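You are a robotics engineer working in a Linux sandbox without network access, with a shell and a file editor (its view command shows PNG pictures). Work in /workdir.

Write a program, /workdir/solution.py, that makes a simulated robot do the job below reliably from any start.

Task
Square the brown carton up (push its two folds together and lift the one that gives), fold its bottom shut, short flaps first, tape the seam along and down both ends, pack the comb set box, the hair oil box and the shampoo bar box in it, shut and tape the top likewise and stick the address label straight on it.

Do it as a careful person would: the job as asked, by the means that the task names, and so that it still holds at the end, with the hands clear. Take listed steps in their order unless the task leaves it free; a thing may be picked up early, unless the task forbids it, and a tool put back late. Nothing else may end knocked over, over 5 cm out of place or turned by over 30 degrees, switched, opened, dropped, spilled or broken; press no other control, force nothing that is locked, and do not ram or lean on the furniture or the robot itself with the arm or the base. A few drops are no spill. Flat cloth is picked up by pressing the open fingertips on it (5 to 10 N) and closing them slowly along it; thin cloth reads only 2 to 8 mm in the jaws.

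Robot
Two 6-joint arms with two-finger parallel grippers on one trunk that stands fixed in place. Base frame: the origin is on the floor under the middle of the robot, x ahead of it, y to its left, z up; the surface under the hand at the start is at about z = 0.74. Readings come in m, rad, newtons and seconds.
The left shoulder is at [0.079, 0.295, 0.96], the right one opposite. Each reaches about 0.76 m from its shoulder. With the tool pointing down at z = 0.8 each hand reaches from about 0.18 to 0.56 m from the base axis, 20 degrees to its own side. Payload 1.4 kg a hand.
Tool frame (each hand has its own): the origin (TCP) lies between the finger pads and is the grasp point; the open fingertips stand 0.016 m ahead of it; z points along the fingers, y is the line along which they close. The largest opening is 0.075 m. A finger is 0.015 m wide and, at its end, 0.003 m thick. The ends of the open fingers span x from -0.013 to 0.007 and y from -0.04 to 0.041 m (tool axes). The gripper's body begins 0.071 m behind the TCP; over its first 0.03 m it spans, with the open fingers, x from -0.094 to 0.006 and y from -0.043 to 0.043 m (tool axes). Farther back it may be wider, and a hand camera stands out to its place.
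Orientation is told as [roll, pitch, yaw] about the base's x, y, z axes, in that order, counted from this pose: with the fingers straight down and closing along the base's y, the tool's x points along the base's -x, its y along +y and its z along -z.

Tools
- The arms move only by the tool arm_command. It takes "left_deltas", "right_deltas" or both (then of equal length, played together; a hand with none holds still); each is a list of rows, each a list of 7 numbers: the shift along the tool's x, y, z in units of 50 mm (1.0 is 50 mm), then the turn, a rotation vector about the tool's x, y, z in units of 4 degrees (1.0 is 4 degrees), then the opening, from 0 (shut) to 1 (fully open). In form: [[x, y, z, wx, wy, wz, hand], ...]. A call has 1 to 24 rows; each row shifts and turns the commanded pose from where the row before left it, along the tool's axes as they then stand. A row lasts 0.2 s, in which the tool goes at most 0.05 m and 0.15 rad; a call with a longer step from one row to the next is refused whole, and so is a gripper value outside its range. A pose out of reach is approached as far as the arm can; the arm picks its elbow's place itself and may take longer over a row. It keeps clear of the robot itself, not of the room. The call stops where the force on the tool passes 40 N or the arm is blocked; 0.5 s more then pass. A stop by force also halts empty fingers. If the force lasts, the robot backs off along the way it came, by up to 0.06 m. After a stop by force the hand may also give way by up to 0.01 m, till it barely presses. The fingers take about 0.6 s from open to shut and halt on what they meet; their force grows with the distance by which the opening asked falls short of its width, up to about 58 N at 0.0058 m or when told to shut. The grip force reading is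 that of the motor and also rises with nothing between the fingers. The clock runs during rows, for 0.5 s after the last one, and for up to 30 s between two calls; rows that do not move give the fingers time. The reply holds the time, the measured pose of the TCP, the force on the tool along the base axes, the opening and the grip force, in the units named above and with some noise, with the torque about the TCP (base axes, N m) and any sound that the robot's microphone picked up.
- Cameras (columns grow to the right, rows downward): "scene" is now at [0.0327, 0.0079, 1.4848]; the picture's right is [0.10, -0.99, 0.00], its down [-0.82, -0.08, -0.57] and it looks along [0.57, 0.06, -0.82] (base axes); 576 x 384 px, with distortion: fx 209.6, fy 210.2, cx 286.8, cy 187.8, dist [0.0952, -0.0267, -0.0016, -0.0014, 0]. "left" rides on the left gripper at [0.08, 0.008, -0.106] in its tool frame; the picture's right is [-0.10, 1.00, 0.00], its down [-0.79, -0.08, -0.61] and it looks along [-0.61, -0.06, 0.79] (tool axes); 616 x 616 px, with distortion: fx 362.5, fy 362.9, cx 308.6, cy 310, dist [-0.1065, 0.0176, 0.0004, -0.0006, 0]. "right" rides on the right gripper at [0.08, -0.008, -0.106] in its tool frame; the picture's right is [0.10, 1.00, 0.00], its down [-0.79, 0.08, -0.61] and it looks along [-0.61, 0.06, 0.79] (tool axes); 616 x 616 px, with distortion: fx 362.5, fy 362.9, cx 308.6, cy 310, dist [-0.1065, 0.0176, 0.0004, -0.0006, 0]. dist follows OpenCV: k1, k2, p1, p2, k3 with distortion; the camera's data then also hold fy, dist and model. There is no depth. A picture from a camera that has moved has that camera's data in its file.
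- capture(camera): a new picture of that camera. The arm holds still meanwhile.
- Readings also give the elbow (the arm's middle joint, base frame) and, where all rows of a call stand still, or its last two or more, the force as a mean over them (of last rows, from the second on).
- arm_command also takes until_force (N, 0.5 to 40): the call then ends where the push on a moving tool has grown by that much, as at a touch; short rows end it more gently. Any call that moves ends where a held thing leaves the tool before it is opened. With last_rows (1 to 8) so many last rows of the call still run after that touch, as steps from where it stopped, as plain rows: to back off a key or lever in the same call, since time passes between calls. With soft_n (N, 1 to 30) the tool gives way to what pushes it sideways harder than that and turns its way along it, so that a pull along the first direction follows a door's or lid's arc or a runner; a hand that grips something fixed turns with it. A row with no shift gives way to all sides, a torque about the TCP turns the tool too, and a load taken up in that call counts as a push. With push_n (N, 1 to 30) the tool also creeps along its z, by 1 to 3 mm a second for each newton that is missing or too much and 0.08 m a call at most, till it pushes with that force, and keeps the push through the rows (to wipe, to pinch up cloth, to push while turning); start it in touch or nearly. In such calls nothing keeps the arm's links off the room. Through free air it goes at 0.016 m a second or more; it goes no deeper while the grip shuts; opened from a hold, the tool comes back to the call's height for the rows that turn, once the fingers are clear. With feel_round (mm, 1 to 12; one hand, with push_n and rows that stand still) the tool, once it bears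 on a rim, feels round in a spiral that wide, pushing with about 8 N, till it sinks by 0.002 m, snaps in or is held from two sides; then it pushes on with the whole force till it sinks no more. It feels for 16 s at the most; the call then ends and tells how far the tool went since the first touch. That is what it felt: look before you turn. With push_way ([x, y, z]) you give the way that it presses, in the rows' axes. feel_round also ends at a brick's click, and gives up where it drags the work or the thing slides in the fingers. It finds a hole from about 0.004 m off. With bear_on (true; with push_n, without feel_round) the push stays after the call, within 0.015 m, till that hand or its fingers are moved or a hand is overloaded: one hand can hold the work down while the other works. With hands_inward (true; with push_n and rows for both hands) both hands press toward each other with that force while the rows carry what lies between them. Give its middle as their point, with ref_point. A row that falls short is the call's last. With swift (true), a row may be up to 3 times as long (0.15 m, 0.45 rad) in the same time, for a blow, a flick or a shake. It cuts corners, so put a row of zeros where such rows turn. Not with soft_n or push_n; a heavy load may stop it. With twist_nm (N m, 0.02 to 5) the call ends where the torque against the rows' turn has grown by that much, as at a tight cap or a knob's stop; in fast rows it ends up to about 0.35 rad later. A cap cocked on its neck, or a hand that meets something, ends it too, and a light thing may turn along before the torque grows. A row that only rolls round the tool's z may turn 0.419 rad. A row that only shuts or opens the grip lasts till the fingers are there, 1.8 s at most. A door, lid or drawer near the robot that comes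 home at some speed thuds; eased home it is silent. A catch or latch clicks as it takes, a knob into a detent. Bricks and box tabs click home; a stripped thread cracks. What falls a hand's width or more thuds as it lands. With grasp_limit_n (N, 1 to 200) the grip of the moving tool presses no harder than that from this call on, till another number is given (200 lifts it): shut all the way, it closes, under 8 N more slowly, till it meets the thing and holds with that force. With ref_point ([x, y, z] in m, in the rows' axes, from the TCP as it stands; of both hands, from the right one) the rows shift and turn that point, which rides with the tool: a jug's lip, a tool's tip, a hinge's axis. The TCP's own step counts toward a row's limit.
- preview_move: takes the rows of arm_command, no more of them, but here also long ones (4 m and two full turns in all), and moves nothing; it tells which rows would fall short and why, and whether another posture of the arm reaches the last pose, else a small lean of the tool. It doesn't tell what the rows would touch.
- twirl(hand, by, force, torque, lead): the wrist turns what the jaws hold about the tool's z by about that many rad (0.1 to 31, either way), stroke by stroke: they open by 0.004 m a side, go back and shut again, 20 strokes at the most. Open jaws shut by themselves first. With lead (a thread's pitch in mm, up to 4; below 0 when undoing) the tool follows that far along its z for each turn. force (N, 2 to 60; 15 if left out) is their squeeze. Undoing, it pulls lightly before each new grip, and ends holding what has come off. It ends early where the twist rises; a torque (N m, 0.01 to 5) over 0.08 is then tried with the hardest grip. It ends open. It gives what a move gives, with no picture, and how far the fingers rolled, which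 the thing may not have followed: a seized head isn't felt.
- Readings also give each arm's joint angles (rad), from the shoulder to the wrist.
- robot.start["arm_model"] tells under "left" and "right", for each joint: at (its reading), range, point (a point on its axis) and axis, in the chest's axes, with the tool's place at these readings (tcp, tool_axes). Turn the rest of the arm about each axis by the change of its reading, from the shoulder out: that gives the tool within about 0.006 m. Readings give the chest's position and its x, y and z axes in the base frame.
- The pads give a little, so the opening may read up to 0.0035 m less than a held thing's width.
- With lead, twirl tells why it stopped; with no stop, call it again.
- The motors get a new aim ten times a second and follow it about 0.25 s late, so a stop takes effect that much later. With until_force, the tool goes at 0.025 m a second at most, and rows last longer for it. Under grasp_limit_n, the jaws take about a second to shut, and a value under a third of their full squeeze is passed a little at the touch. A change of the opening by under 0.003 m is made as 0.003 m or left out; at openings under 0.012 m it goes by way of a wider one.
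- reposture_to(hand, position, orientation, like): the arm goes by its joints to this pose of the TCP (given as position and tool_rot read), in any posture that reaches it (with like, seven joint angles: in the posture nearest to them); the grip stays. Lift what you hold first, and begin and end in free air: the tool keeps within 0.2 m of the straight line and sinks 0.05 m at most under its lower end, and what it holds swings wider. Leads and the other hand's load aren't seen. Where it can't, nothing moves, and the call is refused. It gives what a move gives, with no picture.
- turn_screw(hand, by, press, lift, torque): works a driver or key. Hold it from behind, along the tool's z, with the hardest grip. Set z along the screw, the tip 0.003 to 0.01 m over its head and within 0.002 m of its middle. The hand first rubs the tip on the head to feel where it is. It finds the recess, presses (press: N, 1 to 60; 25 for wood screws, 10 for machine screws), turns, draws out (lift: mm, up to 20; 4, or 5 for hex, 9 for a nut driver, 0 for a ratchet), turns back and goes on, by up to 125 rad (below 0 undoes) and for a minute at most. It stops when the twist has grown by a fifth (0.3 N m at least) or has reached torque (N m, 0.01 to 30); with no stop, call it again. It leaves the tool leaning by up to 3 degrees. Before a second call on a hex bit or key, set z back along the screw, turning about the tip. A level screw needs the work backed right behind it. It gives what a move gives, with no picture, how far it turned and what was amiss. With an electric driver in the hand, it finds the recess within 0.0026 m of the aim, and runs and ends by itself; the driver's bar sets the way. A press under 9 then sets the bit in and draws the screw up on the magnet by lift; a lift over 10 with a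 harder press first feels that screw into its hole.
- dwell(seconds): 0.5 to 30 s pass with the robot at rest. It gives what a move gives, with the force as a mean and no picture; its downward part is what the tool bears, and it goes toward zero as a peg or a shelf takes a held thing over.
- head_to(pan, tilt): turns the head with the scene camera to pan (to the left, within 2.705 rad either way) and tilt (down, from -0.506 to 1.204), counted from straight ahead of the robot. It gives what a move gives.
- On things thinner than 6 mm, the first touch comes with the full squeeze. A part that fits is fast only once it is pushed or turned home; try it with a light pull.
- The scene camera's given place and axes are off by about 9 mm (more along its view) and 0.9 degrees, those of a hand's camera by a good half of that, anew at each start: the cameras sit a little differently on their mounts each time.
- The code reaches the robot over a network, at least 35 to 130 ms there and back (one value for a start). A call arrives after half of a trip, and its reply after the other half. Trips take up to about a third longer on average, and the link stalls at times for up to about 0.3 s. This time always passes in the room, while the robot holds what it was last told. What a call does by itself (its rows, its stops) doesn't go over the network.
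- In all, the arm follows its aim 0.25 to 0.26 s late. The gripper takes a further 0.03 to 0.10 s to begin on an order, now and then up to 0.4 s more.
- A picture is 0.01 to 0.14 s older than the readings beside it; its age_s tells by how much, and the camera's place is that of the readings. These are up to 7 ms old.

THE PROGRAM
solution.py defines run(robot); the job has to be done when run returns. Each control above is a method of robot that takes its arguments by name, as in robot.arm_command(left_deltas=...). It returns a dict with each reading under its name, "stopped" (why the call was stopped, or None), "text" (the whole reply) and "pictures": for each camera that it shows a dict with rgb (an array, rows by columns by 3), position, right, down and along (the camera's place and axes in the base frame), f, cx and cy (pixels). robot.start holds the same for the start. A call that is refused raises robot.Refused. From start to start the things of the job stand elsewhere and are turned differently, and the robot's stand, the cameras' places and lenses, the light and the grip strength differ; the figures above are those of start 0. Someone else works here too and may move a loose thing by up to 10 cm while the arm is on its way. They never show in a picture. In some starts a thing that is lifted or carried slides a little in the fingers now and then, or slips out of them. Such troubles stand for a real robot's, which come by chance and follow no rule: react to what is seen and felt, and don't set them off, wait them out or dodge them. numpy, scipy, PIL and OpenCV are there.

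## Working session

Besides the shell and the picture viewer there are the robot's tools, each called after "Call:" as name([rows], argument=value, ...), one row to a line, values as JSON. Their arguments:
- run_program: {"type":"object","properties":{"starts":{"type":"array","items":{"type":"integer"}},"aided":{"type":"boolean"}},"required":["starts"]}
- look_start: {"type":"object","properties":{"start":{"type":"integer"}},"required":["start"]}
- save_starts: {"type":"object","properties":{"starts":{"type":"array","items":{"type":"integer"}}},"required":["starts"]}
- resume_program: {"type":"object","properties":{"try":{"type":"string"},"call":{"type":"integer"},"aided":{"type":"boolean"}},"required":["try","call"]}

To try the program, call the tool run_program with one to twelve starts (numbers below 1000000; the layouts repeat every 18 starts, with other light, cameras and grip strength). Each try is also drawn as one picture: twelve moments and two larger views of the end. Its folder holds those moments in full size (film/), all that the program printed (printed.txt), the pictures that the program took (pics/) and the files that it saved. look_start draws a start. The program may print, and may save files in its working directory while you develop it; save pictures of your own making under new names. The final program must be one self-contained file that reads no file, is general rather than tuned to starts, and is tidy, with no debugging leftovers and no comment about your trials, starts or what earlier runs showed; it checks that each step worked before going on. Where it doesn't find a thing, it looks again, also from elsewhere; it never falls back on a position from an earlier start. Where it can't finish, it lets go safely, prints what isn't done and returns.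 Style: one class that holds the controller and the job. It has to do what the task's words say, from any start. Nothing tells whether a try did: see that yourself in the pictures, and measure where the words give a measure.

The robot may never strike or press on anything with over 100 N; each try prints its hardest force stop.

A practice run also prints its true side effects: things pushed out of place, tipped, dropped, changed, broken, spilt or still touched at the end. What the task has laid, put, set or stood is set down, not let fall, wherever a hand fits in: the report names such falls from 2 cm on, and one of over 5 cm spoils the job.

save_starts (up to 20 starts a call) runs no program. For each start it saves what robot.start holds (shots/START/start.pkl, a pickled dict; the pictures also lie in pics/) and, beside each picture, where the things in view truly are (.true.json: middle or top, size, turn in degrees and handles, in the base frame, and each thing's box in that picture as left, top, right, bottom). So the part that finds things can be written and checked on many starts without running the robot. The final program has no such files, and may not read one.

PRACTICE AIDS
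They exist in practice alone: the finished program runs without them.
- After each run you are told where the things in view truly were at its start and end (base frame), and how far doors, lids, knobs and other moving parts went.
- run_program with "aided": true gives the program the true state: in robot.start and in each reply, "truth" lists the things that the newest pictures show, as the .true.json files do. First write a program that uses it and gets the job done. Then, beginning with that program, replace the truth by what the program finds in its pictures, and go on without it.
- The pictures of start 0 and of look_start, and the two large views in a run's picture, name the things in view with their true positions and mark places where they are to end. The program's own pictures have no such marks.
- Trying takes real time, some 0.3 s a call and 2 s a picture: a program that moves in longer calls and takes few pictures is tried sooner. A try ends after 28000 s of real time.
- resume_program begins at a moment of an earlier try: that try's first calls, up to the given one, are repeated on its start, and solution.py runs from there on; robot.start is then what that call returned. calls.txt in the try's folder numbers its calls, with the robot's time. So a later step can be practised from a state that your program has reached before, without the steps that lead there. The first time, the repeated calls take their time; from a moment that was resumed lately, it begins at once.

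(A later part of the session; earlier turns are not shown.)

```bash
cd /workdir && cat src/38_plan.py && wc -l src/*.py
```

```text
    # ------------------------------------------------------------------ rehearsal

    def strain(self, what, margin, comfort):
        """Count a margin that is less than comfortable: 1 where nothing is left of it."""
        self.strains[what] = max(self.strains.get(what, 0), max(0, 1 - margin / comfort) ** 2)
        if self.rehearsing and sum(self.strains.values()) > self.tolerated:
            raise Failed("the step is too strained")

    def judge(self, rows):
        """Go through rows in thought, minding the joints' limits and the gaps around the arms."""
        for h, listed in rows.items():
            self.strain((h, "reach"), self.reach(h, [frame for _, _, frame in listed]), 0.1)
        passed = {h: [] for h in rows}
        for row in zip(*rows.values()):
            for h, (self.opening[h], self.push[h], self.aim[h]) in zip(rows, row):
                if self.push[h].any():
                    q = self.pushing(h, self.motor_angles(h, self.aim[h]))
                    self.strain((h, "reach"), min(np.min(q - JOINT_LOW), np.min(JOINT_HIGH - q)) + 0.05, 0.1)
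            arms = {h: self.balls(h, self.aim[h], self.opening[h]) for h in HANDS}
            self.strain("arms", self.gap_between(*arms.values()) - self.leeway + 0.005, 0.015)
            for h in rows:
                self.strain((h, "body"), self.body_gap(h, self.aim[h], arms[h]), 0.012)
                passed[h].append(np.column_stack(arms[h]))
        for name, boxes in self.obstacles().items():
            for h in rows:
                balls = np.array(passed[h])
                if name in self.touched:
                    balls = balls[:, -12:]
                elif name == "carton" and self.stance in STANDING:
                    balls[..., 3] += 0.01
                elif name == "table":
                    balls = balls[:, np.r_[2:8, 10:22, -12:0]]
                balls = balls.reshape(-1, 4)
                gap = np.min(distances(balls[:, :3], *solids(boxes)) - balls[:, 3:])
                self.strain((h, name), max(gap, gap / 8) if name.startswith("cloth") else gap, 0.008)

    def sweep(self, name, *places):
        """Note that a thing passes through these places; in a rehearsal, mind what it would meet there."""
        if not self.rehearsing:
            return
        frames, sizes = solids(self.parts(name, whole=True))
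        part, local, _ = edge_points(sizes, 0.03)
        local = apply(inverse(self.place(name)), placed(frames[part], local))
        points = np.vstack([apply(place, local) for place in places])
        for other, boxes in {**self.obstacles(name, "table"), "trunk": [(pose(TRUNK[0]), TRUNK[1])]}.items():
            gap = distances(points, *solids(boxes)).min()
            self.strain((name, other), min(gap, 6 * gap), 0.015)

    def stand(self, name, place):
        """Note that a thing comes to stand at a place; in a rehearsal, mind that it has room there.

        The standing carton needs the table under at least half of its near wall.
        """
        self.put(name, place)
        self.sweep(name, place)
        margin = self.inland(self.centre(name)) - (0.05 if name == "gun" else 0.025)
        if name == "carton" and self.stance in STANDING:
            margin = min(margin - 0.025, self.inland(apply(place, -WIDTH / 2 * X)) - 0.005)
        self.strain((name, "table"), min(margin, 8 * margin), 0.05)

    def inland(self, point):
        """How far a point lies inside the table's near edge."""
        return apply(inverse(self.table_corner), point)[0]

    def rehearse(self, step, values, tolerated=np.inf):
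        """How much a step would strain; the rehearsal is given up past what is tolerated."""
        before = {n: getattr(self, n) for n in CHANGING}
        self.__dict__.update({n: copy.copy(value) for n, value in before.items()})
        self.rehearsing, self.strains, self.tolerated = True, {}, tolerated
        try:
            with contextlib.suppress(Failed):
                step(**values)
        finally:
            self.__dict__.update(before, rehearsing=False)
        return sum(self.strains.values())

    def plan(self, step, **settings):
        """The least strain of a step and the values for it; each setting is given as (preferred, lowest, highest)."""
        preferred, low, high = np.array(list(settings.values()), float).reshape(-1, 3).T

        def cost(x, best):
            fee = np.sum(((x - preferred) / (high - low)) ** 2)
            return fee + (self.rehearse(step, dict(zip(settings, x)), best - fee) if fee < best else 0)

        best, least = minimise(cost, preferred, low, high, enough=0.05) if settings else ((), 0)
        if 5 < least < 100:
            start, first = None, np.inf
            for x in np.random.default_rng(0).uniform(low, high, (60, len(low))):
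                start, first = min((start, first), (x, cost(x, first)), key=lambda found: found[1])
            best = min((best, least), minimise(cost, start, low, high, enough=0.05), key=lambda found: found[1])[0]
        values = dict(zip(settings, best))
        return self.rehearse(step, values), values

    def do(self, step, **settings):
        """Do a step with the values that strain least."""
        strain, values = self.plan(step, **settings)
        self.check(strain < MOST_STRAIN, "there is no room for it")
        step(**values)

    def choose(self, steps, start=None, **settings):
        """The strain, the step and the values of the first of these steps that is easy, or else of the easiest.

        With a start, the carton may first be slid to a station that is sought from there.
        """
        planned = []
        for step in steps:
            strain, values = self.plan(step, **settings)
            if start is not None and strain > 1:
                strain = min(strain, self.station(step, start, **settings)[0])
            planned.append((strain, step, values))
            if strain < 1:
                break
        return min(planned, key=lambda p: p[0])

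    def usual(self, what):
        """The usual place for a step. Where the robot stands askew, it moves to the side on which the table is nearer.

        If that leaves no table under the gun, it lies along the table's edge.
        """
        place = STATIONS[what] + ASKEW * yaw_of(self.table_corner)
        if what != "gun" or self.inland((*place[:2], TABLE)) > 0:
            return place
        along_edge = apply(inverse(self.table_corner), self.chest)[1] - 0.65
        return np.r_[apply(self.table_corner, (0.09, along_edge, 0))[:2], yaw_of(self.table_corner) - 90]

    @staticmethod
    def around(x, y, yaw, span=1.0, prefix=""):
        """Settings for a place on the table."""
        return {prefix + name: (value, value - span * reach, value + span * reach)
                for name, value, reach in (("x", x, 0.15), ("y", y, 0.15), ("yaw", yaw, 45))}

    def station(self, step, start, **settings):
        """The least strain of a step and the carton's best place for it, sought from a place (x, y, yaw)."""
        def there(x, y, yaw, **values):
            self.sweep("carton", *[blend(self.place("carton"), on_table(x, y, yaw), t) for t in (0.5, 0.75)])
            self.stand("carton", on_table(x, y, yaw))
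            step(**values)

        def slid(slide, x, y, yaw, **values):
            slide(x, y, yaw, **{name: values.pop("slide " + name) for name in ways})
            self.withdraw(self.centre("carton"))
            step(**values)

        (slides, ways), found = self.sliding(), [(np.inf, start)]
        for span in (0.3, 1.0):
            strain, values = self.plan(there, **self.around(*start, span), **settings)
            if strain > MOST_STRAIN:
                continue
            if self.choose(slides, **self.around(values["x"], values["y"], values["yaw"], 0.04), **ways)[0] > 1.5:
                both = dict(self.around(*start, span), **settings, **{"slide " + n: way for n, way in ways.items()})
                strain, _, values = self.choose([functools.partial(slid, slide) for slide in slides], **both)
            found.append((strain, (values["x"], values["y"], values["yaw"])))
            if strain < 0.5:
                break
        return min(found)

    def make_room(self, step, start, **settings):
        """Slide the carton to a better place if it stands badly for a step. A poor place may be a halt on the way to a good one."""
        least = np.inf
        for _ in range(3):
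            strain = self.plan(step, **settings)[0]
            if strain > 1 and least > 5:
                least, place = self.station(step, start, **settings)
            if strain < max(1, least + 0.7) or strain < least + 3 and np.all(np.abs(self.things["carton"][[0, 1, 5]] - place) < (0.006, 0.008, 3)):
                return
            slides, ways = self.sliding()
            ways.update(self.around(*place, 0.04))
            self.do(self.choose(slides, **ways)[1], **ways)
            self.observe("carton")

    def work(self, step, start, **settings):
        self.make_room(step, start, **settings)
        self.do(step, **settings)
   264 src/00_head.py
   248 src/10_motion.py
    75 src/15_travel.py
   126 src/20_calib.py
   263 src/25_things.py
    65 src/30_survey.py
   153 src/35_look.py
   174 src/38_plan.py
   206 src/40_square.py
    82 src/45_flaps.py
   219 src/50_tape.py
   149 src/55_pack.py
   282 src/60_job.py
     4 src/90_run.py
  2310 total
```

```bash
cd /workdir && cat src/40_square.py src/60_job.py src/90_run.py; ls old
```

```text
    # ------------------------------------------------------------------ moving the carton

    def sliding(self):
        """The steps that can slide the carton as it now is, and their settings."""
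        if self.stance == "lying":
            return [self.slide_flat], {"left": (0, -0.09, 0.09), "right": (0, -0.09, 0.09), "tilt": (14, 10, 30), "lean": (10, -20, 35)}
        return [functools.partial(self.slide_standing, across) for across in (0, 1)], {"left": (0, -40, 75), "right": (45, -40, 60)}

    def slide_flat(self, x, y, yaw, left, right, tilt, lean):
        """Push the flat carton's two folds together and, so held, slide it to another place."""
        start, goal = self.place("carton"), on_table(x, y, yaw)
        places = [blend(start, goal, t) for t in (0.25, 0.5, 0.75, 1)]

        def fold(side, frame, gap=0.0, height=0.0025, force=0.0):
            point = (left if side > 0 else right, side * (LENGTH / 2 + 0.003 + gap) - WIDTH * (side < 0), height)
            return touch(frame, point, rot(X, -side * tilt) @ down(0, lean), -side * force * unit((left - right, LENGTH + WIDTH, 0)), finger=side)

        self.touched = ("carton",)
        self.sweep("carton", *places)
        for h in HANDS:
            self.travel(h, fold(SIDE[h], start, 0.008, 0.07)[0], FULL_OPENING)
        self.glance("carton")
        self.both(lambda s: fold(s, start, 0.008, 0.02))
        self.settle(*HANDS)
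        self.both(lambda s: [fold(s, start, 0.007), fold(s, start), fold(s, start, force=5)], 0.3)
        self.stand("carton", goal)
        self.both(lambda s: [fold(s, place, 0, 0.014, 6) for place in [start] + places] + [fold(s, goal, 0, 0.006, 6)], 0.4)
        self.both(lambda s: [fold(s, goal, 0, 0.006), fold(s, goal, 0.007, 0.007), fold(s, goal, 0.008, 0.06)], 0.6)

    def turn_flat(self, turn):
        """Push on the far end of the flat carton's left fold, so that it turns and its right fold comes nearer."""
        start, pivot = self.place("carton"), np.array([-0.17, -WIDTH / 2, 0])
        places = [start @ pose(pivot, rot(Z, -angle)) @ pose(-pivot) for angle in np.linspace(0, turn, 5)]

        def fold(frame, gap=0.0, height=0.003):
            return touch(frame, (0.1, LENGTH / 2 + 0.009 + gap, height), down(-90, 5))

        self.touched = ("carton",)
        self.sweep("carton", *places[1:])
        self.travel("left", fold(start, 0.012, 0.05)[0], 0.0)
        self.glance("carton")
        self.move(left=fold(start, 0.012, 0.015))
        self.settle("left")
        self.stand("carton", places[-1])
        self.move(left=[fold(start, 0.012), *map(fold, places), fold(places[-1], 0.012), fold(places[-1], 0.012, 0.05)], speed=0.4)

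    @staticmethod
    def end_wall(side, frame, x, z, gap, force, lean, lift=0.0):
        """Waypoint with closed fingertips at one of the carton's end walls."""
        rotation = rot(Y, -lean) @ (rot(X, -45) @ down(-12) if side > 0 else rot(X, 34) @ down(-26))
        return touch(frame, (x, side * (LENGTH / 2 + 0.0035 + gap), z), rotation, (0, -side * force, lift))

    def clamp(self, wall):
        """Close in on the carton from both ends; wall(side, gap, force) gives the waypoints."""
        self.touched = ("carton",)
        for h in HANDS:
            self.travel(h, wall(SIDE[h], 0.035, 0)[0], 0.0)
        self.glance("carton")
        self.both(lambda s: wall(s, 0.015, 0))
        self.settle(*HANDS)
        self.both(lambda s: wall(s, 0.002, 0), 0.3)
        self.both(lambda s: wall(s, 0.002, CLAMP), 0.5)
        self.check(abs((self.miss("left") - self.miss("right")) @ self.push["left"]) < 0.012 * CLAMP, "the carton is not between the hands")

    def slide_standing(self, across, x, y, yaw, left, right):
        """Hold the carton between two fingertips, by its ends or across, and slide it to another place."""
        start, height = self.place("carton"), self.rim()[2, 3] - TABLE - 0.03
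        goal = on_table(x, y, yaw + np.clip(yaw - yaw_of(start), -2.5, 2.5) * (self.stance == "upright"))
        places = [blend(start, goal, t) for t in (0.25, 0.5, 0.75, 1)]

        def wall(side, gap, force, frame=start, up=0.0):
            frame, gap = frame @ pose(rotation=rot(Z, -90 * across)), gap - across * (LENGTH - WIDTH) / 2
            return self.end_wall(side, frame, 0, height + up, gap, force, left if side > 0 else right)

        self.sweep("carton", *places)
        self.clamp(wall)
        self.stand("carton", goal)
        self.both(lambda s: [wall(s, 0.002, CLAMP, place, 0.003) for place in places]
                  + [wall(s, 0.002, CLAMP, goal), wall(s, 0.002, 0, goal)], 0.5)
        self.both(lambda s: wall(s, 0.035, 0, goal))

    # ------------------------------------------------------------------ squaring up

    def pin_lip(self, lip):
        """Press on the strip by which the lower layer stands out. Its height is felt against the table's."""
        def press(x, height):
            self.move(left=lip(x, height, 8), speed=0.25)
            return apply(self.tool("left"), TIP)[2] - TABLE

        table = press(-0.144, 0.005)
        for x, rise in ((-0.131, 0.0075), (-0.128, 0.009), (-0.125, 0.006), (-0.122, 0.0105)):
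            height = 0.01 if self.rehearsing else table + rise
            self.move(left=[shifted(self.aim["left"], 0.008 * Z), (lip(x - 0.013, height)[0], 0 * Z)], speed=0.5)
            self.settle("left", tolerance=0.0008)
            self.move(left=lip(x, height), speed=0.25)
            if 0.0012 < press(x, max(0.005, height - rise + 0.002)) - table < 0.0052 or self.rehearsing:
                return
        raise Failed("the lower layer is not under the finger")

    def open_up(self, to, along, tilt, lean, pitch, swing, pin, slant):
        """Pin the lower layer, push the right fold towards the left one and lift it.

        Then, with the fingers astride that fold, hold the walls well past square, so that they spring back to square.
        """
        carton, start = self.place("carton"), self.angle("corner")

        def lip(x, z, force=0.0):
            return touch(carton, (x, pin, z), tool_axes(rot(Y, pitch) @ rot(Z, -swing) @ X, Y), -force * Z)

        def fold(angle, gap=0.0, up=0.0):
            point = (along, -LENGTH / 2 - gap, up) + rot(X, -angle) @ (-0.157 * Y)
            return touch(carton, point, rot(X, tilt) @ down(0, lean), finger=-1)

        def astride(angle, force=0.0, gap=0.0, up=0.0):
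            _, spread, drop = rot(X, slant) @ (0.077 * Y)
            over = spread - 0.004 - drop * np.tan(np.radians(angle - 90)) - gap
            point = (along, over - LENGTH / 2, 0.007 + up) + rot(X, -angle) @ (-WIDTH * Y)
            return touch(carton, point, rot(X, slant) @ down(0, min(lean, 25)), -force * Z, finger=1)

        self.touched = ("carton",)
        if start < 75:
            start *= start > 10
            self.strain(("left", "edge"), self.inland(apply(carton, (-0.146, pin, 0))), 0.015)
            self.strain(("right", "leverage"), 0.01 - along, 0.045)
            self.travel("left", lip(-0.147, 0.04)[0], 0.0)
            self.travel("right", fold(start, 0.023, 0.07)[0], FULL_OPENING)
            self.glance("carton")
            self.move(lip(-0.144, 0.012), fold(start, 0.023, 0.02))
            self.settle(*HANDS)
            self.pin_lip(lip)
            self.move(right=[fold(start, 0.022, 0.004), fold(start, 0.007, 0.004)], speed=0.25)
            self.move(right=[fold(a) for a in (5, 12, 25, 45, 60, 75, 90, 100) if a > start], speed=0.4)
            for corner in (22, 35, 100):
                self.bend(corner=corner)
                self.sweep("carton", carton)
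            self.move(right=[astride(100), astride(100, 4)], speed=0.4)
            self.move(left=[lip(-0.14, 0.018), lip(-0.15, 0.04)])
            told = [self.balls(h, self.commanded(h, self.aim[h]), self.opening[h]) for h in HANDS]
            self.strain("arms", self.gap_between(*told) - 0.004, 0.008)
        else:
            self.travel("right", astride(start, 0, 0.012, 0.05)[0], FULL_OPENING)
            self.glance("carton")
            self.move(right=[astride(start, 0, 0.012, 0.003), astride(start), astride(start, 4)], speed=0.4)
        self.move(right=[astride(a, f) for a, f in zip(np.linspace(self.angle("corner"), to, 5)[1:], (4, 3, 2, 1))], speed=0.4)
        self.bend(corner=to)
        self.sweep("carton", carton)
        self.wait(15)
        self.bend(corner=SPRING * to)
        self.move(right=[astride(a, 0, 0, 0.002) for a in np.linspace(to, 100, 4)] + [astride(85, 0, 0, 0.01), astride(85, 0, 0.01, 0.05)], speed=0.4)

    # ------------------------------------------------------------------ turning the carton

    @staticmethod
    def upper_flap(swing, foot, turn, slope, back=0.0, up=0.0):
        """Tool pose on the uppermost bottom flap, at a slope, of a carton that is turned up about its foot."""
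        hinge = foot @ pose(rot(Y, turn) @ (-0.185, 0, 0.1715) + up * Z, rot(Y, slope))
        return hinge @ pose(-(0.062 + back) * X, rot(Y, -90) @ down(90) @ rot(Y, -swing))

    def stand_up(self, x, y, yaw, swing):
        """Take the lying carton by its uppermost bottom flap and stand it on its top flaps."""
        start, goal = self.place("carton") @ pose(0.135 * X), on_table(x, y, yaw) @ pose(-0.0865 * X)
        stages = [(start, 16, 0), (blend(start, goal, 0.2), 25, 0.02), (goal, 50, 0.02), (goal, 70, 0.015)]
        flap = functools.partial(self.upper_flap, swing)
        self.touched = ("carton",)
        self.sweep("carton", *[foot @ pose(up * Z, rot(Y, turn)) @ pose(-0.135 * X) for foot, turn, up in stages])
        self.travel("right", flap(start, 0, 16, 0.05), FULL_OPENING)
        self.glance("carton")
        self.settle("right")
        self.move(right=flap(start, 0, 16), speed=0.5)
        self.settle("right")
        self.grip("right", 0.0, 30)
        self.stance = "upside down"
        self.stand("carton", on_table(x, y, yaw))
        self.move(right=[flap(foot, turn, turn, up=up) for foot, turn, up in stages], speed=0.6)
        self.move(right=[(flap(goal, 70, 70), -2 * Z), flap(goal, 80, 72), flap(goal, 90, 74), 0 * Z], speed=0.4)
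        self.grip("right", 0.05)
        self.move(right=[flap(goal, 90, 68, 0.015), flap(goal, 90, 55, 0.02, 0.05), flap(goal, 90, 50, 0.02, 0.08)])

    def roll_over(self, x, y, yaw):
        """Hold the carton between two fingertips, near its closed end, and roll it away by a quarter turn.

        The stages give its turn from upside down, where the edge that it rests on is and how hard the hands bear down.
        """
        length, goal, first = HEIGHT + FLAP + 0.001, on_table(x, y, yaw), self.stance == "upside down"
        halfway = pose((0.01 - length / 2) * X)
        stages = [(0, .0865, 0), (10, .05, 0), (20, .01, 0), (32, -.03, 0), (42, -.03, 1), (52, -.03, 1), (62, -.03, 1),
                  (72, -.03, 0), (81, -.03, 0), (90, -.03, 0), (90.1, .01, 0)] if first else \
                 [(90.1, .01, 0), (91, .01, 3), (100, .01, 3), (110, .01, 3), (120, .01, 2.5), (130, .01, 2), (140, 0, 0),
                  (150, -.02, 0), (165, -.05, 0), (180, -.0865, 0)]
        rolled = [pose(pivot * X, rot(Y, turn)) @ pose((-0.0865, 0, -length * (turn > 90))) for turn, pivot, _ in stages]
        start = self.place("carton") @ (np.eye(4) if first else inverse(halfway))

        def wall(side, gap, force, frame=start, stage=0, up=0.0):
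            (turn, _, press), (out, _, height) = stages[stage], apply(rolled[stage], (-0.066, 0, 0.164))
            return self.end_wall(side, frame, out, height + up, gap, force, (side < 0) * np.interp(turn, (90, 180), (50, 15)), -press)

        turning, own = [blend(start, goal, t) for t in (0.25, 0.5, 0.75, 1)], inverse(start @ rolled[0]) @ self.place("carton")
        self.sweep("carton", *[frame @ rolled[0] @ own for frame in turning], *[goal @ frame @ own for frame in rolled[1::2]])
        self.clamp(wall)
        self.stance = "on its side" if first else "upright"
        self.bend(corner=90, near=0, left=0, far=0, right=0)
        self.stand("carton", goal @ halfway if first else goal)
        self.both(lambda s: [wall(s, 0.002, CLAMP, place, 0, 0.004 * first) for place in turning], 0.5)
        self.both(lambda s: [wall(s, 0.002, CLAMP, goal, i) for i in range(1, len(stages))] + [wall(s, 0.002, 0, goal, -1)], 0.5)
        self.both(lambda s: wall(s, 0.03, 0, goal, -1, 0.01))

    # ------------------------------------------------------------------ the job

    def back_off(self):
        """After trouble: stop pushing, let go of what is not meant to be carried and lift the hands."""
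        with contextlib.suppress(Failed):
            self.move(*[(self.tool(h), 0 * Z) for h in HANDS])
            self.wait(1)
        for h in HANDS:
            if self.held[h] not in (None, "label") and self.width(h) < 0.008:
                self.lost = self.held[h]
                self.hold(h, None)
            with contextlib.suppress(Failed):
                if not self.held[h] and self.opening[h] < self.width(h) - 0.001:
                    self.grip(h, min(self.width(h) + 0.012, FULL_OPENING))
                if self.aim[h][2, 3] < 1.05:
                    self.move(**{h: shifted(self.aim[h] @ pose(-0.03 * Z * (not self.held[h])), (0.07 if self.held[h] else 0.02) * Z)}, speed=0.5)

    def clear_up(self):
        """Set down what the hands still hold, and look where a thing that slipped from them has got to."""
        for h in HANDS:
            if self.held[h] not in (None, "label"):
                self.withdraw(self.centre("carton"))
                self.put_back(h)
        lost, self.lost = self.lost, None
        if lost:
            self.observe(lost)

    def until(self, done, what, step, name="carton"):
        """Try a step, looking at a thing after each time, till it is done."""
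        for tried in range(TRIES + 1):
            try:
                if tried:
                    self.clear_up()
                    self.observe(name)
                if done():
                    return
                if tried < TRIES:
                    step()
            except Failed as trouble:
                print(f"Trouble in trying to {what}: {trouble}.")
                self.back_off()
        raise Failed(f"could not {what}")

    def bring_gun(self, place, span, then=None, **next_settings):
        """Lift or drag the gun to about a place where the next step can follow, or at least nearer to it.

        If it has fallen on its back, it is flipped first; if its handle is out of reach, it is drawn nearer.
        """
        def moved(way, end, then, to_x, to_y, to_yaw, lean, lift_tilt, **values):
            way(end, to_x, to_y, to_yaw, lean, lift_tilt)
            if self.rehearsing and then:
                then(**values)

        if abs(self.things["gun"][3]) > 90:
            place, span, then, next_settings = self.usual("flipping"), 1.0, self.flip_gun, {"first": (15, -10, 30)}
            if self.plan(then, **next_settings)[0] < 2:
                return self.do(then, **next_settings)
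        found = []
        for (span, then), way in itertools.product(((span, then), (1.2, None)), (self.move_gun, self.drag_gun)):
            settings = dict(self.around(*place, span, "to_"), **next_settings, lean=(13, -25, 55), lift_tilt=TILT)
            found.append((*self.choose([functools.partial(moved, way, end, then) for end in ENDS], **settings)[:2], settings))
            if found[-1][0] < MOST_STRAIN / 2:
                return self.do(found[-1][1], **settings)
        _, move, settings = min(found, key=lambda f: f[0])
        x, y = apply(self.place("gun"), GRIP)[:2] - RIGHT_SHOULDER
        if np.hypot(x, y) > 0.58:
            heading = np.degrees(np.arctan2(y, x))
            settings = {"heading": (heading, heading - 60, heading + 60), "by": (0.13, 0.05, 0.15), "pitch": (45, 30, 55)}
            move = self.choose([functools.partial(self.draw_gun, side) for side in (1, -1)], **settings)[1]
        self.work(move, self.things["carton"][[0, 1, 5]], **settings)

    def ready_gun(self):
        """Lay the gun out of the way, turned so that the hand can grip it with the camera towards its head."""
        def ready():
            x, y, _, roll, _, _ = self.things["gun"]
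            return self.gun_home and abs(roll) < 90 and np.all(np.abs((x, y) - station[:2]) < 0.18) and self.plan(take, tilt=TILT)[0] < 2

        def take(tilt):
            del self.things["carton"]
            self.strain("gun", np.linalg.norm(self.things["gun"][:2] - self.usual("squaring")[:2]) - 0.28, 0.05)
            self.take_gun(*TAPING_GRIP, tilt)

        station = self.usual("gun")
        self.observe("gun")
        self.until(ready, "lay the gun ready", lambda: self.bring_gun(station, 1.0, take, tilt=TILT), "gun")

    def square_up(self):
        settings = {"along": (-0.04, -0.045, 0.05), "tilt": (25, 15, 30), "lean": (25, -10, 40), "pitch": (48, 44, 61), "swing": (8, -15, 35),
                    "pin": (-0.02, -0.021, 0.03), "slant": (10, 9, 32)}
        held = []

        def whole(**values):
            self.open_up(133, **values)
            self.withdraw(self.centre("carton"))
            for back in (0.05, 0):
                self.travel("right", self.upper_flap(35, self.place("carton") @ pose(0.135 * X), 0, 16, back))

        def attempt():
            corner = self.angle("corner")
            to = np.clip(held[-1] * 90 / corner, held[-1] + 3, 146) if held and corner > 70 else 133
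            if corner < 20 and np.linalg.norm(apply(self.place("carton"), -(LENGTH / 2 + WIDTH) * Y)[:2] - RIGHT_SHOULDER) > 0.7:
                return self.do(self.turn_flat, turn=(25, 10, 35))
            if corner < 20:
                self.make_room(whole, self.usual("squaring"), **settings)
            self.do(functools.partial(self.open_up, to), **settings)
            held.append(to)

        self.observe("carton")
        self.until(lambda: self.angle("corner") > 86, "square the carton up", attempt)

    def stand_on_top(self):
        def attempt():
            self.do(self.stand_up, **self.around(*self.usual("upside down"), 0.8), swing=(30, 10, 60))

        self.until(lambda: self.stance == "upside down", "stand the carton on its top", attempt)

    def shut(self):
        """Fold the four upper flaps in, the short ones first."""
        start, short = self.usual(self.stance), {"along": (0.01, 0, 0.02), "tilt": (28, 18, 34)}
        near = {"tilt": (76, 68, 85), "swing": (0, -1, 20)}
        far = {"tilt": (50 if self.stance == "upright" else 70, 35, 85), "lean": (15, 10, 28)}

        def whole(along, tilt, near_tilt, far_tilt, lean):
            for step, *values in ((self.bend_flap, "right", "left", 46, along, tilt), (self.bend_flap, "right", "right", 46, along, tilt),
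                                  (self.shut_near, near_tilt, 0), (self.shut_far, far_tilt, lean)):
                step(*values)
                self.withdraw(self.centre("carton"))

        def crease(name):
            self.work(self.choose([functools.partial(self.bend_flap, h, name, 46) for h in HANDS[::-1]], **short)[1], start, **short)
            self.creased.add(name)

        self.creased = set()
        self.make_room(whole, start, **short, near_tilt=near["tilt"], far_tilt=far["tilt"], lean=far["lean"])
        for name in HANDS:
            self.until(lambda: name in self.creased, f"bend the {name} flap", functools.partial(crease, name))
        self.until(lambda: min(self.angle("left"), self.angle("right")) > 55 and self.angle("near") > 30, "fold the short flaps",
                   lambda: self.work(self.shut_near, start, **near))
        self.until(lambda: self.angle("far") > 30, "fold the far flap", lambda: self.work(self.shut_far, start, **far))

    def tape(self):
        slopes, tried = {"midway": (-0.045, -0.07, -0.03), "slope": (89, 84, 100)}, []

        def whole(tilt, **values):
            self.take_gun(*TAPING_GRIP, tilt)
            self.tape_seam(6.5, **values)

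        def attempt():
            self.ready_gun()
            self.make_room(whole, self.usual("taping"), tilt=TILT, **slopes)
            self.do(functools.partial(self.take_gun, *TAPING_GRIP), tilt=TILT)
            tried.append(min(6.5 + 0.7 * len(tried), 8))
            self.do(functools.partial(self.tape_seam, tried[-1]), **slopes)

        self.until(lambda: tried and self.tape_is_on(), "tape the seam", attempt)
        self.bend(near=90, far=90)
        if self.stance == "upside down":
            self.ready_gun()

    def make_way(self, step, **settings):
        """Set aside the boxes that stand in the way of a step."""
        def unhindered(**values):
            self.things = {name: state for name, state in self.things.items() if name not in BOXES}
            step(**values)

        def aside(name, end, to_x, to_y, to_yaw, **values):
            hand = self.take_box(name, end, **values)
            self.lay(hand, to_x, SIDE[hand] * to_y, to_yaw)

        strain = self.plan(step, **settings)[0]
        least, values = self.plan(unhindered, **settings)
        start, ways = self.things["carton"][[0, 1, 5]], dict(self.around(*STATIONS["aside"], prefix="to_"), **BOX_GRIP)
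        for name in BOXES if strain > least + 1.5 else ():
            self.rehearse(step, values)
            if sum(strain for what, strain in self.strains.items() if name in what) > 0.5:
                self.observe(name)
                self.work(self.choose([functools.partial(aside, name, end) for end in ENDS], start, **ways)[1], start, **ways)
                self.observe(name)

    def turn_upright(self):
        start = self.usual("turning")
        settings = self.around(*start, 0.6, "to_")

        def roll(to_x, to_y, to_yaw):
            self.roll_over(to_x, to_y, to_yaw)
            if self.rehearsing and self.stance != "upright":
                self.roll_over(to_x, to_y, to_yaw)

        def attempt():
            if self.stance == "upside down":
                self.make_way(roll, **settings)
                self.make_room(roll, start, **settings)
            self.do(roll, **settings)

        self.until(lambda: self.stance == "upright", "turn the carton over", attempt)

    def pack(self, name):
        hooks = ({"by": (0.05, 0.035, 0.06), "pitch": (45, 35, 60)}, {"by": (0.03, 0.02, 0.045), "pitch": (128, 120, 140)})
        start, tried = self.usual("packing"), []

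        def whole(end, **values):
            self.stow_box(self.take_box(name, end, **values))

        def drawn(by, pitch, **values):
            self.draw_box(name, by, pitch)
            if self.rehearsing:
                whole(0, **values)

        def easiest():
            self.observe(name)
            return self.choose([functools.partial(whole, end) for end in ENDS], start, **BOX_GRIP)[:2]

        def attempt():
            strain, step = easiest()
            if strain > 1:
                strains = [self.station(drawn, start, **hook, **BOX_GRIP)[0] for hook in hooks]
                if min(strains) + 0.7 < strain:
                    self.work(drawn, start, **hooks[np.argmin(strains)], **BOX_GRIP)
                    strain, step = easiest()
            neighbour = next((n for n in BOXES if WALL[name] > 0 > WALL[n] and n in self.things), None)
            if neighbour and strain > 3:
                return self.pack(neighbour)
            self.make_room(step, start, **BOX_GRIP)
            tried.append(name)
            self.do(step, **BOX_GRIP)

        if name in self.things:
            self.until(lambda: tried and self.packed_share(name) > 0.25, f"pack the {name}", attempt)
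            del self.things[name]

    def return_gun(self):
        self.observe("gun")
        self.until(lambda: np.all(np.abs(wrapped(self.things["gun"][[0, 1, 5, 3]] - (*self.gun_home, 0))) < (0.022, 0.022, 12, 90)),
                   "put the gun back", lambda: self.bring_gun(self.gun_home, 0.1), "gun")

    def label(self):
        taking, dabbing, pressed = {"pitch": (25, 18, 40), "swing": (0, -50, 50)}, {"heading": (40, -20, 60), "lean": (20, 15, 35)}, []

        def whole(pitch, swing, **values):
            self.take_label(pitch, swing)
            self.lay_label(**values)
            if self.rehearsing:
                self.press_label(**values)

        def attempt():
            if self.held["left"]:
                return self.do(self.lay_label, **dabbing)
            self.work(whole, self.usual("taping"), **taking, **dabbing)

        def on_top():
            return self.things["label"][2] > self.rim()[2, 3] - 0.01

        self.observe("label")
        self.note_feeder()
        self.until(on_top, "stick the label on", attempt, "label")
        self.until(lambda: pressed, "press the label on", lambda: pressed.append(self.do(self.press_label, **dabbing)))
        self.observe("label")
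        label = inverse(self.rim()) @ self.place("label")
        self.check(abs(wrapped(yaw_of(label), 90)) < 6 and np.all(np.abs(label[:2, 3]) < (0.05, 0.06)), "the label is not straight on the top")

    def stages(self):
        return [("lay the gun ready", self.ready_gun), ("square the carton up", self.square_up),
                ("stand it on its top", self.stand_on_top), ("fold its bottom shut", self.shut), ("tape its bottom", self.tape),
                ("turn it over", self.turn_upright), *[(f"pack the {name}", functools.partial(self.pack, name)) for name in BOXES],
                ("fold its top shut", self.shut), ("tape its top", self.tape), ("put the gun back", self.return_gun),
                ("stick the label on straight", self.label)]

    def run(self):
        undone = [("find the things", self.survey)] + self.stages()
        try:
            while undone:
                undone[0][1]()
                del undone[0]
        except Exception as trouble:
            print(f"Giving up: {trouble}.")
            print("Not done: " + "; ".join(what for what, _ in undone) + ".")
            for step in [self.back_off, self.clear_up] + [self.return_gun] * bool(self.gun_home) + [lambda: self.withdraw(self.centre("carton"))]:
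                    step()
        else:
            print("The carton is packed, taped and labelled.")


def run(robot):
    CartonPacker(robot).run()
dev.py
lib.py
src
src_078
src_080
src_088
src_101
src_105
steps.py
```

```bash
cd /workdir && diff old/src_101/38_plan.py src/38_plan.py; grep -n "MOST_STRAIN" src/00_head.py; cat tmp/dry.py; grep -E " DO |Trouble|FAILED|CRASH|STOP|MARK" runs/105_start215/log.txt | head -40; grep -E " DO |Trouble|FAILED|CRASH|STOP|MARK" runs/103_start197/log.txt | head -20
```

```text
29a30,31
>                 elif name == "carton" and self.stance in STANDING:
>                     balls[..., 3] += 0.01
49c51,54
<         """Note that a thing comes to stand at a place; in a rehearsal, mind that it has room there."""
---
>         """Note that a thing comes to stand at a place; in a rehearsal, mind that it has room there.
> 
>         The standing carton needs the table under at least half of its near wall.
>         """
52c57,59
<         margin = self.inland(place[:3, 3]) - (0.01 if name in BOXES else 0.05)
---
>         margin = self.inland(self.centre(name)) - (0.05 if name == "gun" else 0.025)
>         if name == "carton" and self.stance in STANDING:
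>             margin = min(margin - 0.025, self.inland(apply(place, -WIDTH / 2 * X)) - 0.005)
133c140
<         def slid(x, y, yaw, **values):
---
>         def slid(slide, x, y, yaw, **values):
138c145
<         (slides, ways), found = self.sliding(), []
---
>         (slides, ways), found = self.sliding(), [(np.inf, start)]
141,143c148,152
<             hardship, slide, _ = self.choose(slides, **self.around(values["x"], values["y"], values["yaw"], 0.04), **ways)
<             if hardship > 1.5:
<                 strain, values = self.plan(slid, **self.around(*start, span), **settings, **{"slide " + n: way for n, way in ways.items()})
---
>             if strain > MOST_STRAIN:
>                 continue
>             if self.choose(slides, **self.around(values["x"], values["y"], values["yaw"], 0.04), **ways)[0] > 1.5:
>                 both = dict(self.around(*start, span), **settings, **{"slide " + n: way for n, way in ways.items()})
>                 strain, _, values = self.choose([functools.partial(slid, slide) for slide in slides], **both)
150,152c159,160
<         """Slide the carton to a better place if it stands badly for a step."""
<         strain = self.plan(step, **settings)[0]
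<         least, place = self.station(step, start, **settings) if strain > 1 else (strain, None)
---
>         """Slide the carton to a better place if it stands badly for a step. A poor place may be a halt on the way to a good one."""
>         least = np.inf
154c162,165
<             if strain < max(1, least + 0.7) or np.all(np.abs(self.things["carton"][[0, 1, 5]] - place) < (0.006, 0.008, 3)):
---
>             strain = self.plan(step, **settings)[0]
>             if strain > 1 and least > 5:
>                 least, place = self.station(step, start, **settings)
>             if strain < max(1, least + 0.7) or strain < least + 3 and np.all(np.abs(self.things["carton"][[0, 1, 5]] - place) < (0.006, 0.008, 3)):
160d170
<             strain = self.plan(step, **settings)[0]
89:MOST_STRAIN, TRIES = 8.0, 5
# offline run of the whole job on the model: python3 tmp/dry.py layouts [stages]
import sys,json,glob,pickle,time,os;sys.path.insert(0,'/workdir')
from lib import *
np.set_printoptions(precision=3,suppress=True,linewidth=220,legacy='1.25')
def nm(f): return getattr(f,'__name__',None) or f.func.__name__+str(tuple(round(a,3) if isinstance(a,float) else getattr(a,'__name__','then') if callable(a) else a for a in f.args))
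def top(c): return ' '.join(f"{'-'.join(k) if isinstance(k,tuple) else k}={v:.1f}@{c.where.get(k)}" for k,v in sorted(c.strains.items(),key=lambda t:-t[1]) if v>.15)
class Dry(CartonPacker):
    quiet=.5
    def call(s,*a,**k): return s.state
    def play(s,rows):
        for h in rows: s.opening[h],s.push[h],s.aim[h]=rows[h][-1]
    where={}
    def strain(s,w,m,c):
        if s.tolerated==np.inf and max(0,1-m/c)**2>s.strains.get(w,0):
            f=sys._getframe(1)
            while f.f_code.co_name in('judge','move','travel','both','sweep','follow','stand'): f=f.f_back
            s.where[w]=f'{f.f_code.co_name}+{f.f_lineno-f.f_code.co_firstlineno}'
        super().strain(w,m,c)
    def way(s,h,goal,op):
        t=time.time();r=super().way(h,goal,op)
        if r is None or time.time()-t>3:
            f=sys._getframe(2);P=[s.aim[h]]+list(s.by_joints(h,s.motor_angles(h,s.aim[h]),s.motor_angles(h,goal)));B=[s.balls(h,p,op) for p in P];o=HANDS[h=='left'];o=s.balls(o,s.aim[o],s.opening[o])
            G={'arms':[s.gap_between(b,o)-.012 for b in B],'body':[s.body_gap(h,p,b) for p,b in zip(P,B)],**{n:[(distances(b[0],*solids(x))-b[1][:,None]).min() for b in B] for n,x in s.obstacles().items()}}
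            print('   NO WAY' if r is None else '   slow way',h,f'{f.f_code.co_name}+{f.f_lineno-f.f_code.co_firstlineno}',{k:np.array([g[0],min(g),g[-1]]) for k,g in G.items() if min(g)<.025},round(s.reach(h,[s.aim[h]]),2),round(s.reach(h,[goal]),2),f'{time.time()-t:.0f}s')
        return r
    def settle(s,*a,**k): pass
    def miss(s,h): return 0*Z
    def tool(s,h): return s.aim[h]
    def pin_lip(s,lip):
        with contextlib.suppress(Failed) if not s.rehearsing else contextlib.nullcontext(): super().pin_lip(lip)
    def check(s,c,m):
        if 'fingers' not in m: super().check(c,m)
    def observe(s,n): s.withdraw(s.centre(n))
    def glance(s,n): pass
    def tape_is_on(s): return True
    def packed_share(s,n): return s.things[n][2]>TABLE+s.size(n)[2]/2+.004
    def regain_command(s,h): pass
    def back_off(s): raise RuntimeError('gave up')
    def do(s,step,**k):
        t=time.time();st,v=s.plan(step,**k)
        if st<s.quiet and any(w in nm(step) for w in('slide','moved','turn_f','lay(','aside','stand_up','roll','drawn')): print('  ',nm(step),np.array(list(v.values())))
        if st>=s.quiet: print(f"   {nm(step)} {st:.2f}",{a:round(b,3 if abs(b)<1 else 0) for a,b in v.items()},top(s),f'{time.time()-t:.0f}s')
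        step(**v)
    def station(s,step,start,**k):
        t=time.time();r=super().station(step,start,**k)
        if r[0]>=s.quiet: print(f'     station {nm(step)} {r[0]:.2f}',np.array(r[1]),top(s),f'{time.time()-t:.0f}s')
        return r
def sized(c):
    for k in BOXES:
        if k in c.things: c.things[k]=np.r_[c.things[k][:6],BOXES[k]]
    return c
def layout(n):
    class R: start=pickle.load(open(f'/workdir/shots/{n}/start.pkl','rb'))
    c=Dry(R);f=sorted(glob.glob(f'/workdir/tmp/lay_{n}.pkl'))
    if f:
        d=pickle.load(open(f[0],'rb'));c.__dict__.update({k:d[k] for k in('things','fixtures','errors','table_corner')})
    else:
        T={t['name']:t for f in glob.glob(f'/workdir/shots/{n}/pics/*.true.json') for t in json.load(open(f))['things']}
        b=T['brown carton'];c.things['carton']=np.r_[b['centre'][:2],TABLE,0,0,b['yaw']+90,2,0,0,0,0];C=c.place('carton')
        g=T.get('red tape gun',dict(centre=apply(C,(0,-.37,0)),yaw=b['yaw']+90));c.things['gun']=np.r_[g['centre'][:2],TABLE,0,0,g['yaw']]
        for k in[*BOXES,'label']: t=T[k if k!='label' else 'address label'];c.things[k]=np.r_[t['centre'],0,0,t['yaw']+90]
        c.note_feeder();c.table_corner=pose((0,0,0))@C@pose((-.19,.48,0))
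        c.fixtures['table']=c.table_corner @ pose((1, -1, -0.1)), (2.02, 2, 0.2);c.fixtures['wall']=c.table_corner @ pose((0, 0.1, 0)), (4, 0.2, 2)
        c.fixtures['leaflet']=C@pose((.29,-.19,0),rot(Y,18))@pose((.04,0,.1425)),(.09,.44,.285)
    for h in HANDS: c.aim[h]=c.true_pose(h,np.radians(REST))
    return sized(c)
def marked(run,k):
    class R: start=pickle.load(open(f'/workdir/shots/{int(run.split("start")[1])%18}/start.pkl','rb'))
    c=Dry(R);d=pickle.load(open(f'/workdir/runs/{run}/mark_{k}.pkl','rb'));d.pop('state');c.__dict__.update(d);c.leeway=.012;return sized(c)
if __name__=='__main__' and ':' in sys.argv[1]:
    for it in sys.argv[1].split(','):
        run,k=it.split(':');k=int(k);run=run if '_' in run else '076_start'+run;c=marked(run,k);print(run,k,c.things['carton'][[0,1,5]]);t=time.time()
        if len(sys.argv)>3: c.quiet=float(sys.argv[3])
        try:
            for i,(what,st) in list(enumerate(c.stages()))[k:int(sys.argv[2])]:
                st();o='/workdir/runs/dry_start'+run.split('start')[1];os.makedirs(o,exist_ok=True);print(f'  -- {i+1} {time.time()-t:.0f}s',c.things['carton'][[0,1,5]])
                pickle.dump({**{a:b for a,b in c.__dict__.items() if a not in('robot','quiet') and not callable(b)},'state':0},open(f'{o}/mark_{i+1}.pkl','wb'))
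        except (Failed,RuntimeError) as e: print('   FAILED in',what,e)
        print(f'   {time.time()-t:.0f}s')
elif __name__=='__main__':
    for n in map(int,sys.argv[1].split(',')):
        c=layout(n);print('LAYOUT',n,c.things['carton'][[0,1,5]],'gun',c.things['gun'][[0,1,5]]);t=time.time()
        if len(sys.argv)>3: c.quiet=float(sys.argv[3])
        try:
            for what,st in c.stages()[:int(sys.argv[2]) if len(sys.argv)>2 else None]: st()
        except (Failed,RuntimeError) as e: print('   FAILED in',what,e)
        print(f'   {time.time()-t:.0f}s')
=== MARK 0 at call 61 t=58 cpu=47
 DO #67 moved('move_gun', 0, 'take') 0.00 to_x=0.273 to_y=-0.708 to_yaw=-5.72 tilt=-1.54 lean=12.9 lift_tilt=4.51 
=== MARK 1 at call 97 t=144 cpu=59
 DO #103 open_up(133,) 75.46 along=-0.0303 tilt=28.3 lean=-3.81 pitch=60 swing=35 pin=0.00842 slant=9.47 carton-trunk=74.3@open_up+35 carton-shampoo bar box=0.8@open_up+46 carton-feeder=0.3@open_up+46
Trouble in trying to square the carton up: there is no room for it.
 DO #112 open_up(133,) 77.59 along=-0.0349 tilt=25.9 lean=-6 pitch=60.4 swing=35 pin=0.00806 slant=9.77 carton-trunk=76.4@open_up+35 carton-shampoo bar box=0.8@open_up+46 carton-feeder=0.3@open_up+46
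Trouble in trying to square the carton up: there is no room for it.
 DO #121 open_up(133,) 76.56 along=-0.03 tilt=27.4 lean=-4.1 pitch=59.7 swing=35 pin=0.00877 slant=9.22 carton-trunk=75.4@open_up+35 carton-shampoo bar box=0.8@open_up+46 carton-feeder=0.3@open_up+46
Trouble in trying to square the carton up: there is no room for it.
 DO #130 open_up(133,) 76.66 along=-0.0274 tilt=27.6 lean=-3.41 pitch=59 swing=35 pin=0.0105 slant=9.64 carton-trunk=75.4@open_up+35 carton-shampoo bar box=0.8@open_up+46 carton-feeder=0.3@open_up+46
Trouble in trying to square the carton up: there is no room for it.
 DO #139 open_up(133,) 76.98 along=-0.0337 tilt=26.1 lean=-6.1 pitch=60.5 swing=35 pin=0.00673 slant=9.42 carton-trunk=75.8@open_up+35 carton-shampoo bar box=0.8@open_up+46 carton-feeder=0.3@open_up+46
Trouble in trying to square the carton up: there is no room for it.
FAILED could not square the carton up
=== MARK 0 at call 61 t=53 cpu=48
 DO #67 moved('move_gun', 0, 'take') 0.00 to_x=0.288 to_y=-0.737 to_yaw=0.535 tilt=-0.671 lean=15 lift_tilt=2.29 
=== MARK 1 at call 97 t=137 cpu=60
 DO #103 slide_flat 0.01 left=-0.09 right=0.09 tilt=13.1 lean=27.2 x=0.436 y=-0.307 yaw=-40.1 
 DO #123 slide_flat 0.01 left=-0.0725 right=0.0569 tilt=11.9 lean=31.8 x=0.437 y=-0.308 yaw=-40.1 
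 DO #143 open_up(133,) 1.10 along=-0.0319 tilt=26.7 lean=-2.12 pitch=48.2 swing=21.3 pin=-0.0176 slant=10.8 carton-feeder=0.7@open_up+46 carton-trunk=0.4@open_up+35
 DO #176 slide_flat 5.91 left=-0.0659 right=0.0469 tilt=10 lean=33.6 x=0.441 y=-0.309 yaw=-36.2 left-hair oil box=4.9@slide_flat+16 carton-shampoo bar box=1.0@slide_flat+10
 DO #196 slide_flat 0.01 left=-0.0674 right=0.0572 tilt=11.6 lean=32.9 x=0.437 y=-0.307 yaw=-40.1 
 DO #216 open_up(133,) 1.14 along=-0.0355 tilt=26.6 lean=-5.56 pitch=49.7 swing=11.2 pin=-0.0197 slant=9 carton-trunk=0.5@open_up+35 carton-feeder=0.4@open_up+46 carton-shampoo bar box=0.2@open_up+46
=== MARK 2 at call 248 t=531 cpu=640
 DO #248 stand_up 0.00 x=0.366 y=-0.182 yaw=5.69 swing=30.8 
=== MARK 3 at call 272 t=568 cpu=641
 DO #272 slide_standing(0,) 0.00 left=0 right=45 x=0.361 y=-0.163 yaw=-1.69 
 DO #291 bend_flap('left', 46) 0.00 along=0.01 tilt=28 
 DO #316 bend_flap('right', 46) 0.00 along=0.01 tilt=28 
 DO #344 shut_near 0.00 tilt=76 
 DO #386 shut_far 0.00 tilt=70 lean=15 
=== MARK 4 at call 421 t=784 cpu=657
 DO #427 slide_standing(0,) 0.17 left=1.67 right=45.4 x=0.369 y=-0.164 yaw=38.5 carton-hair oil box=0.2@slide_standing+10
 DO #446 take_gun(180, -15) 0.00 tilt=0 
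```

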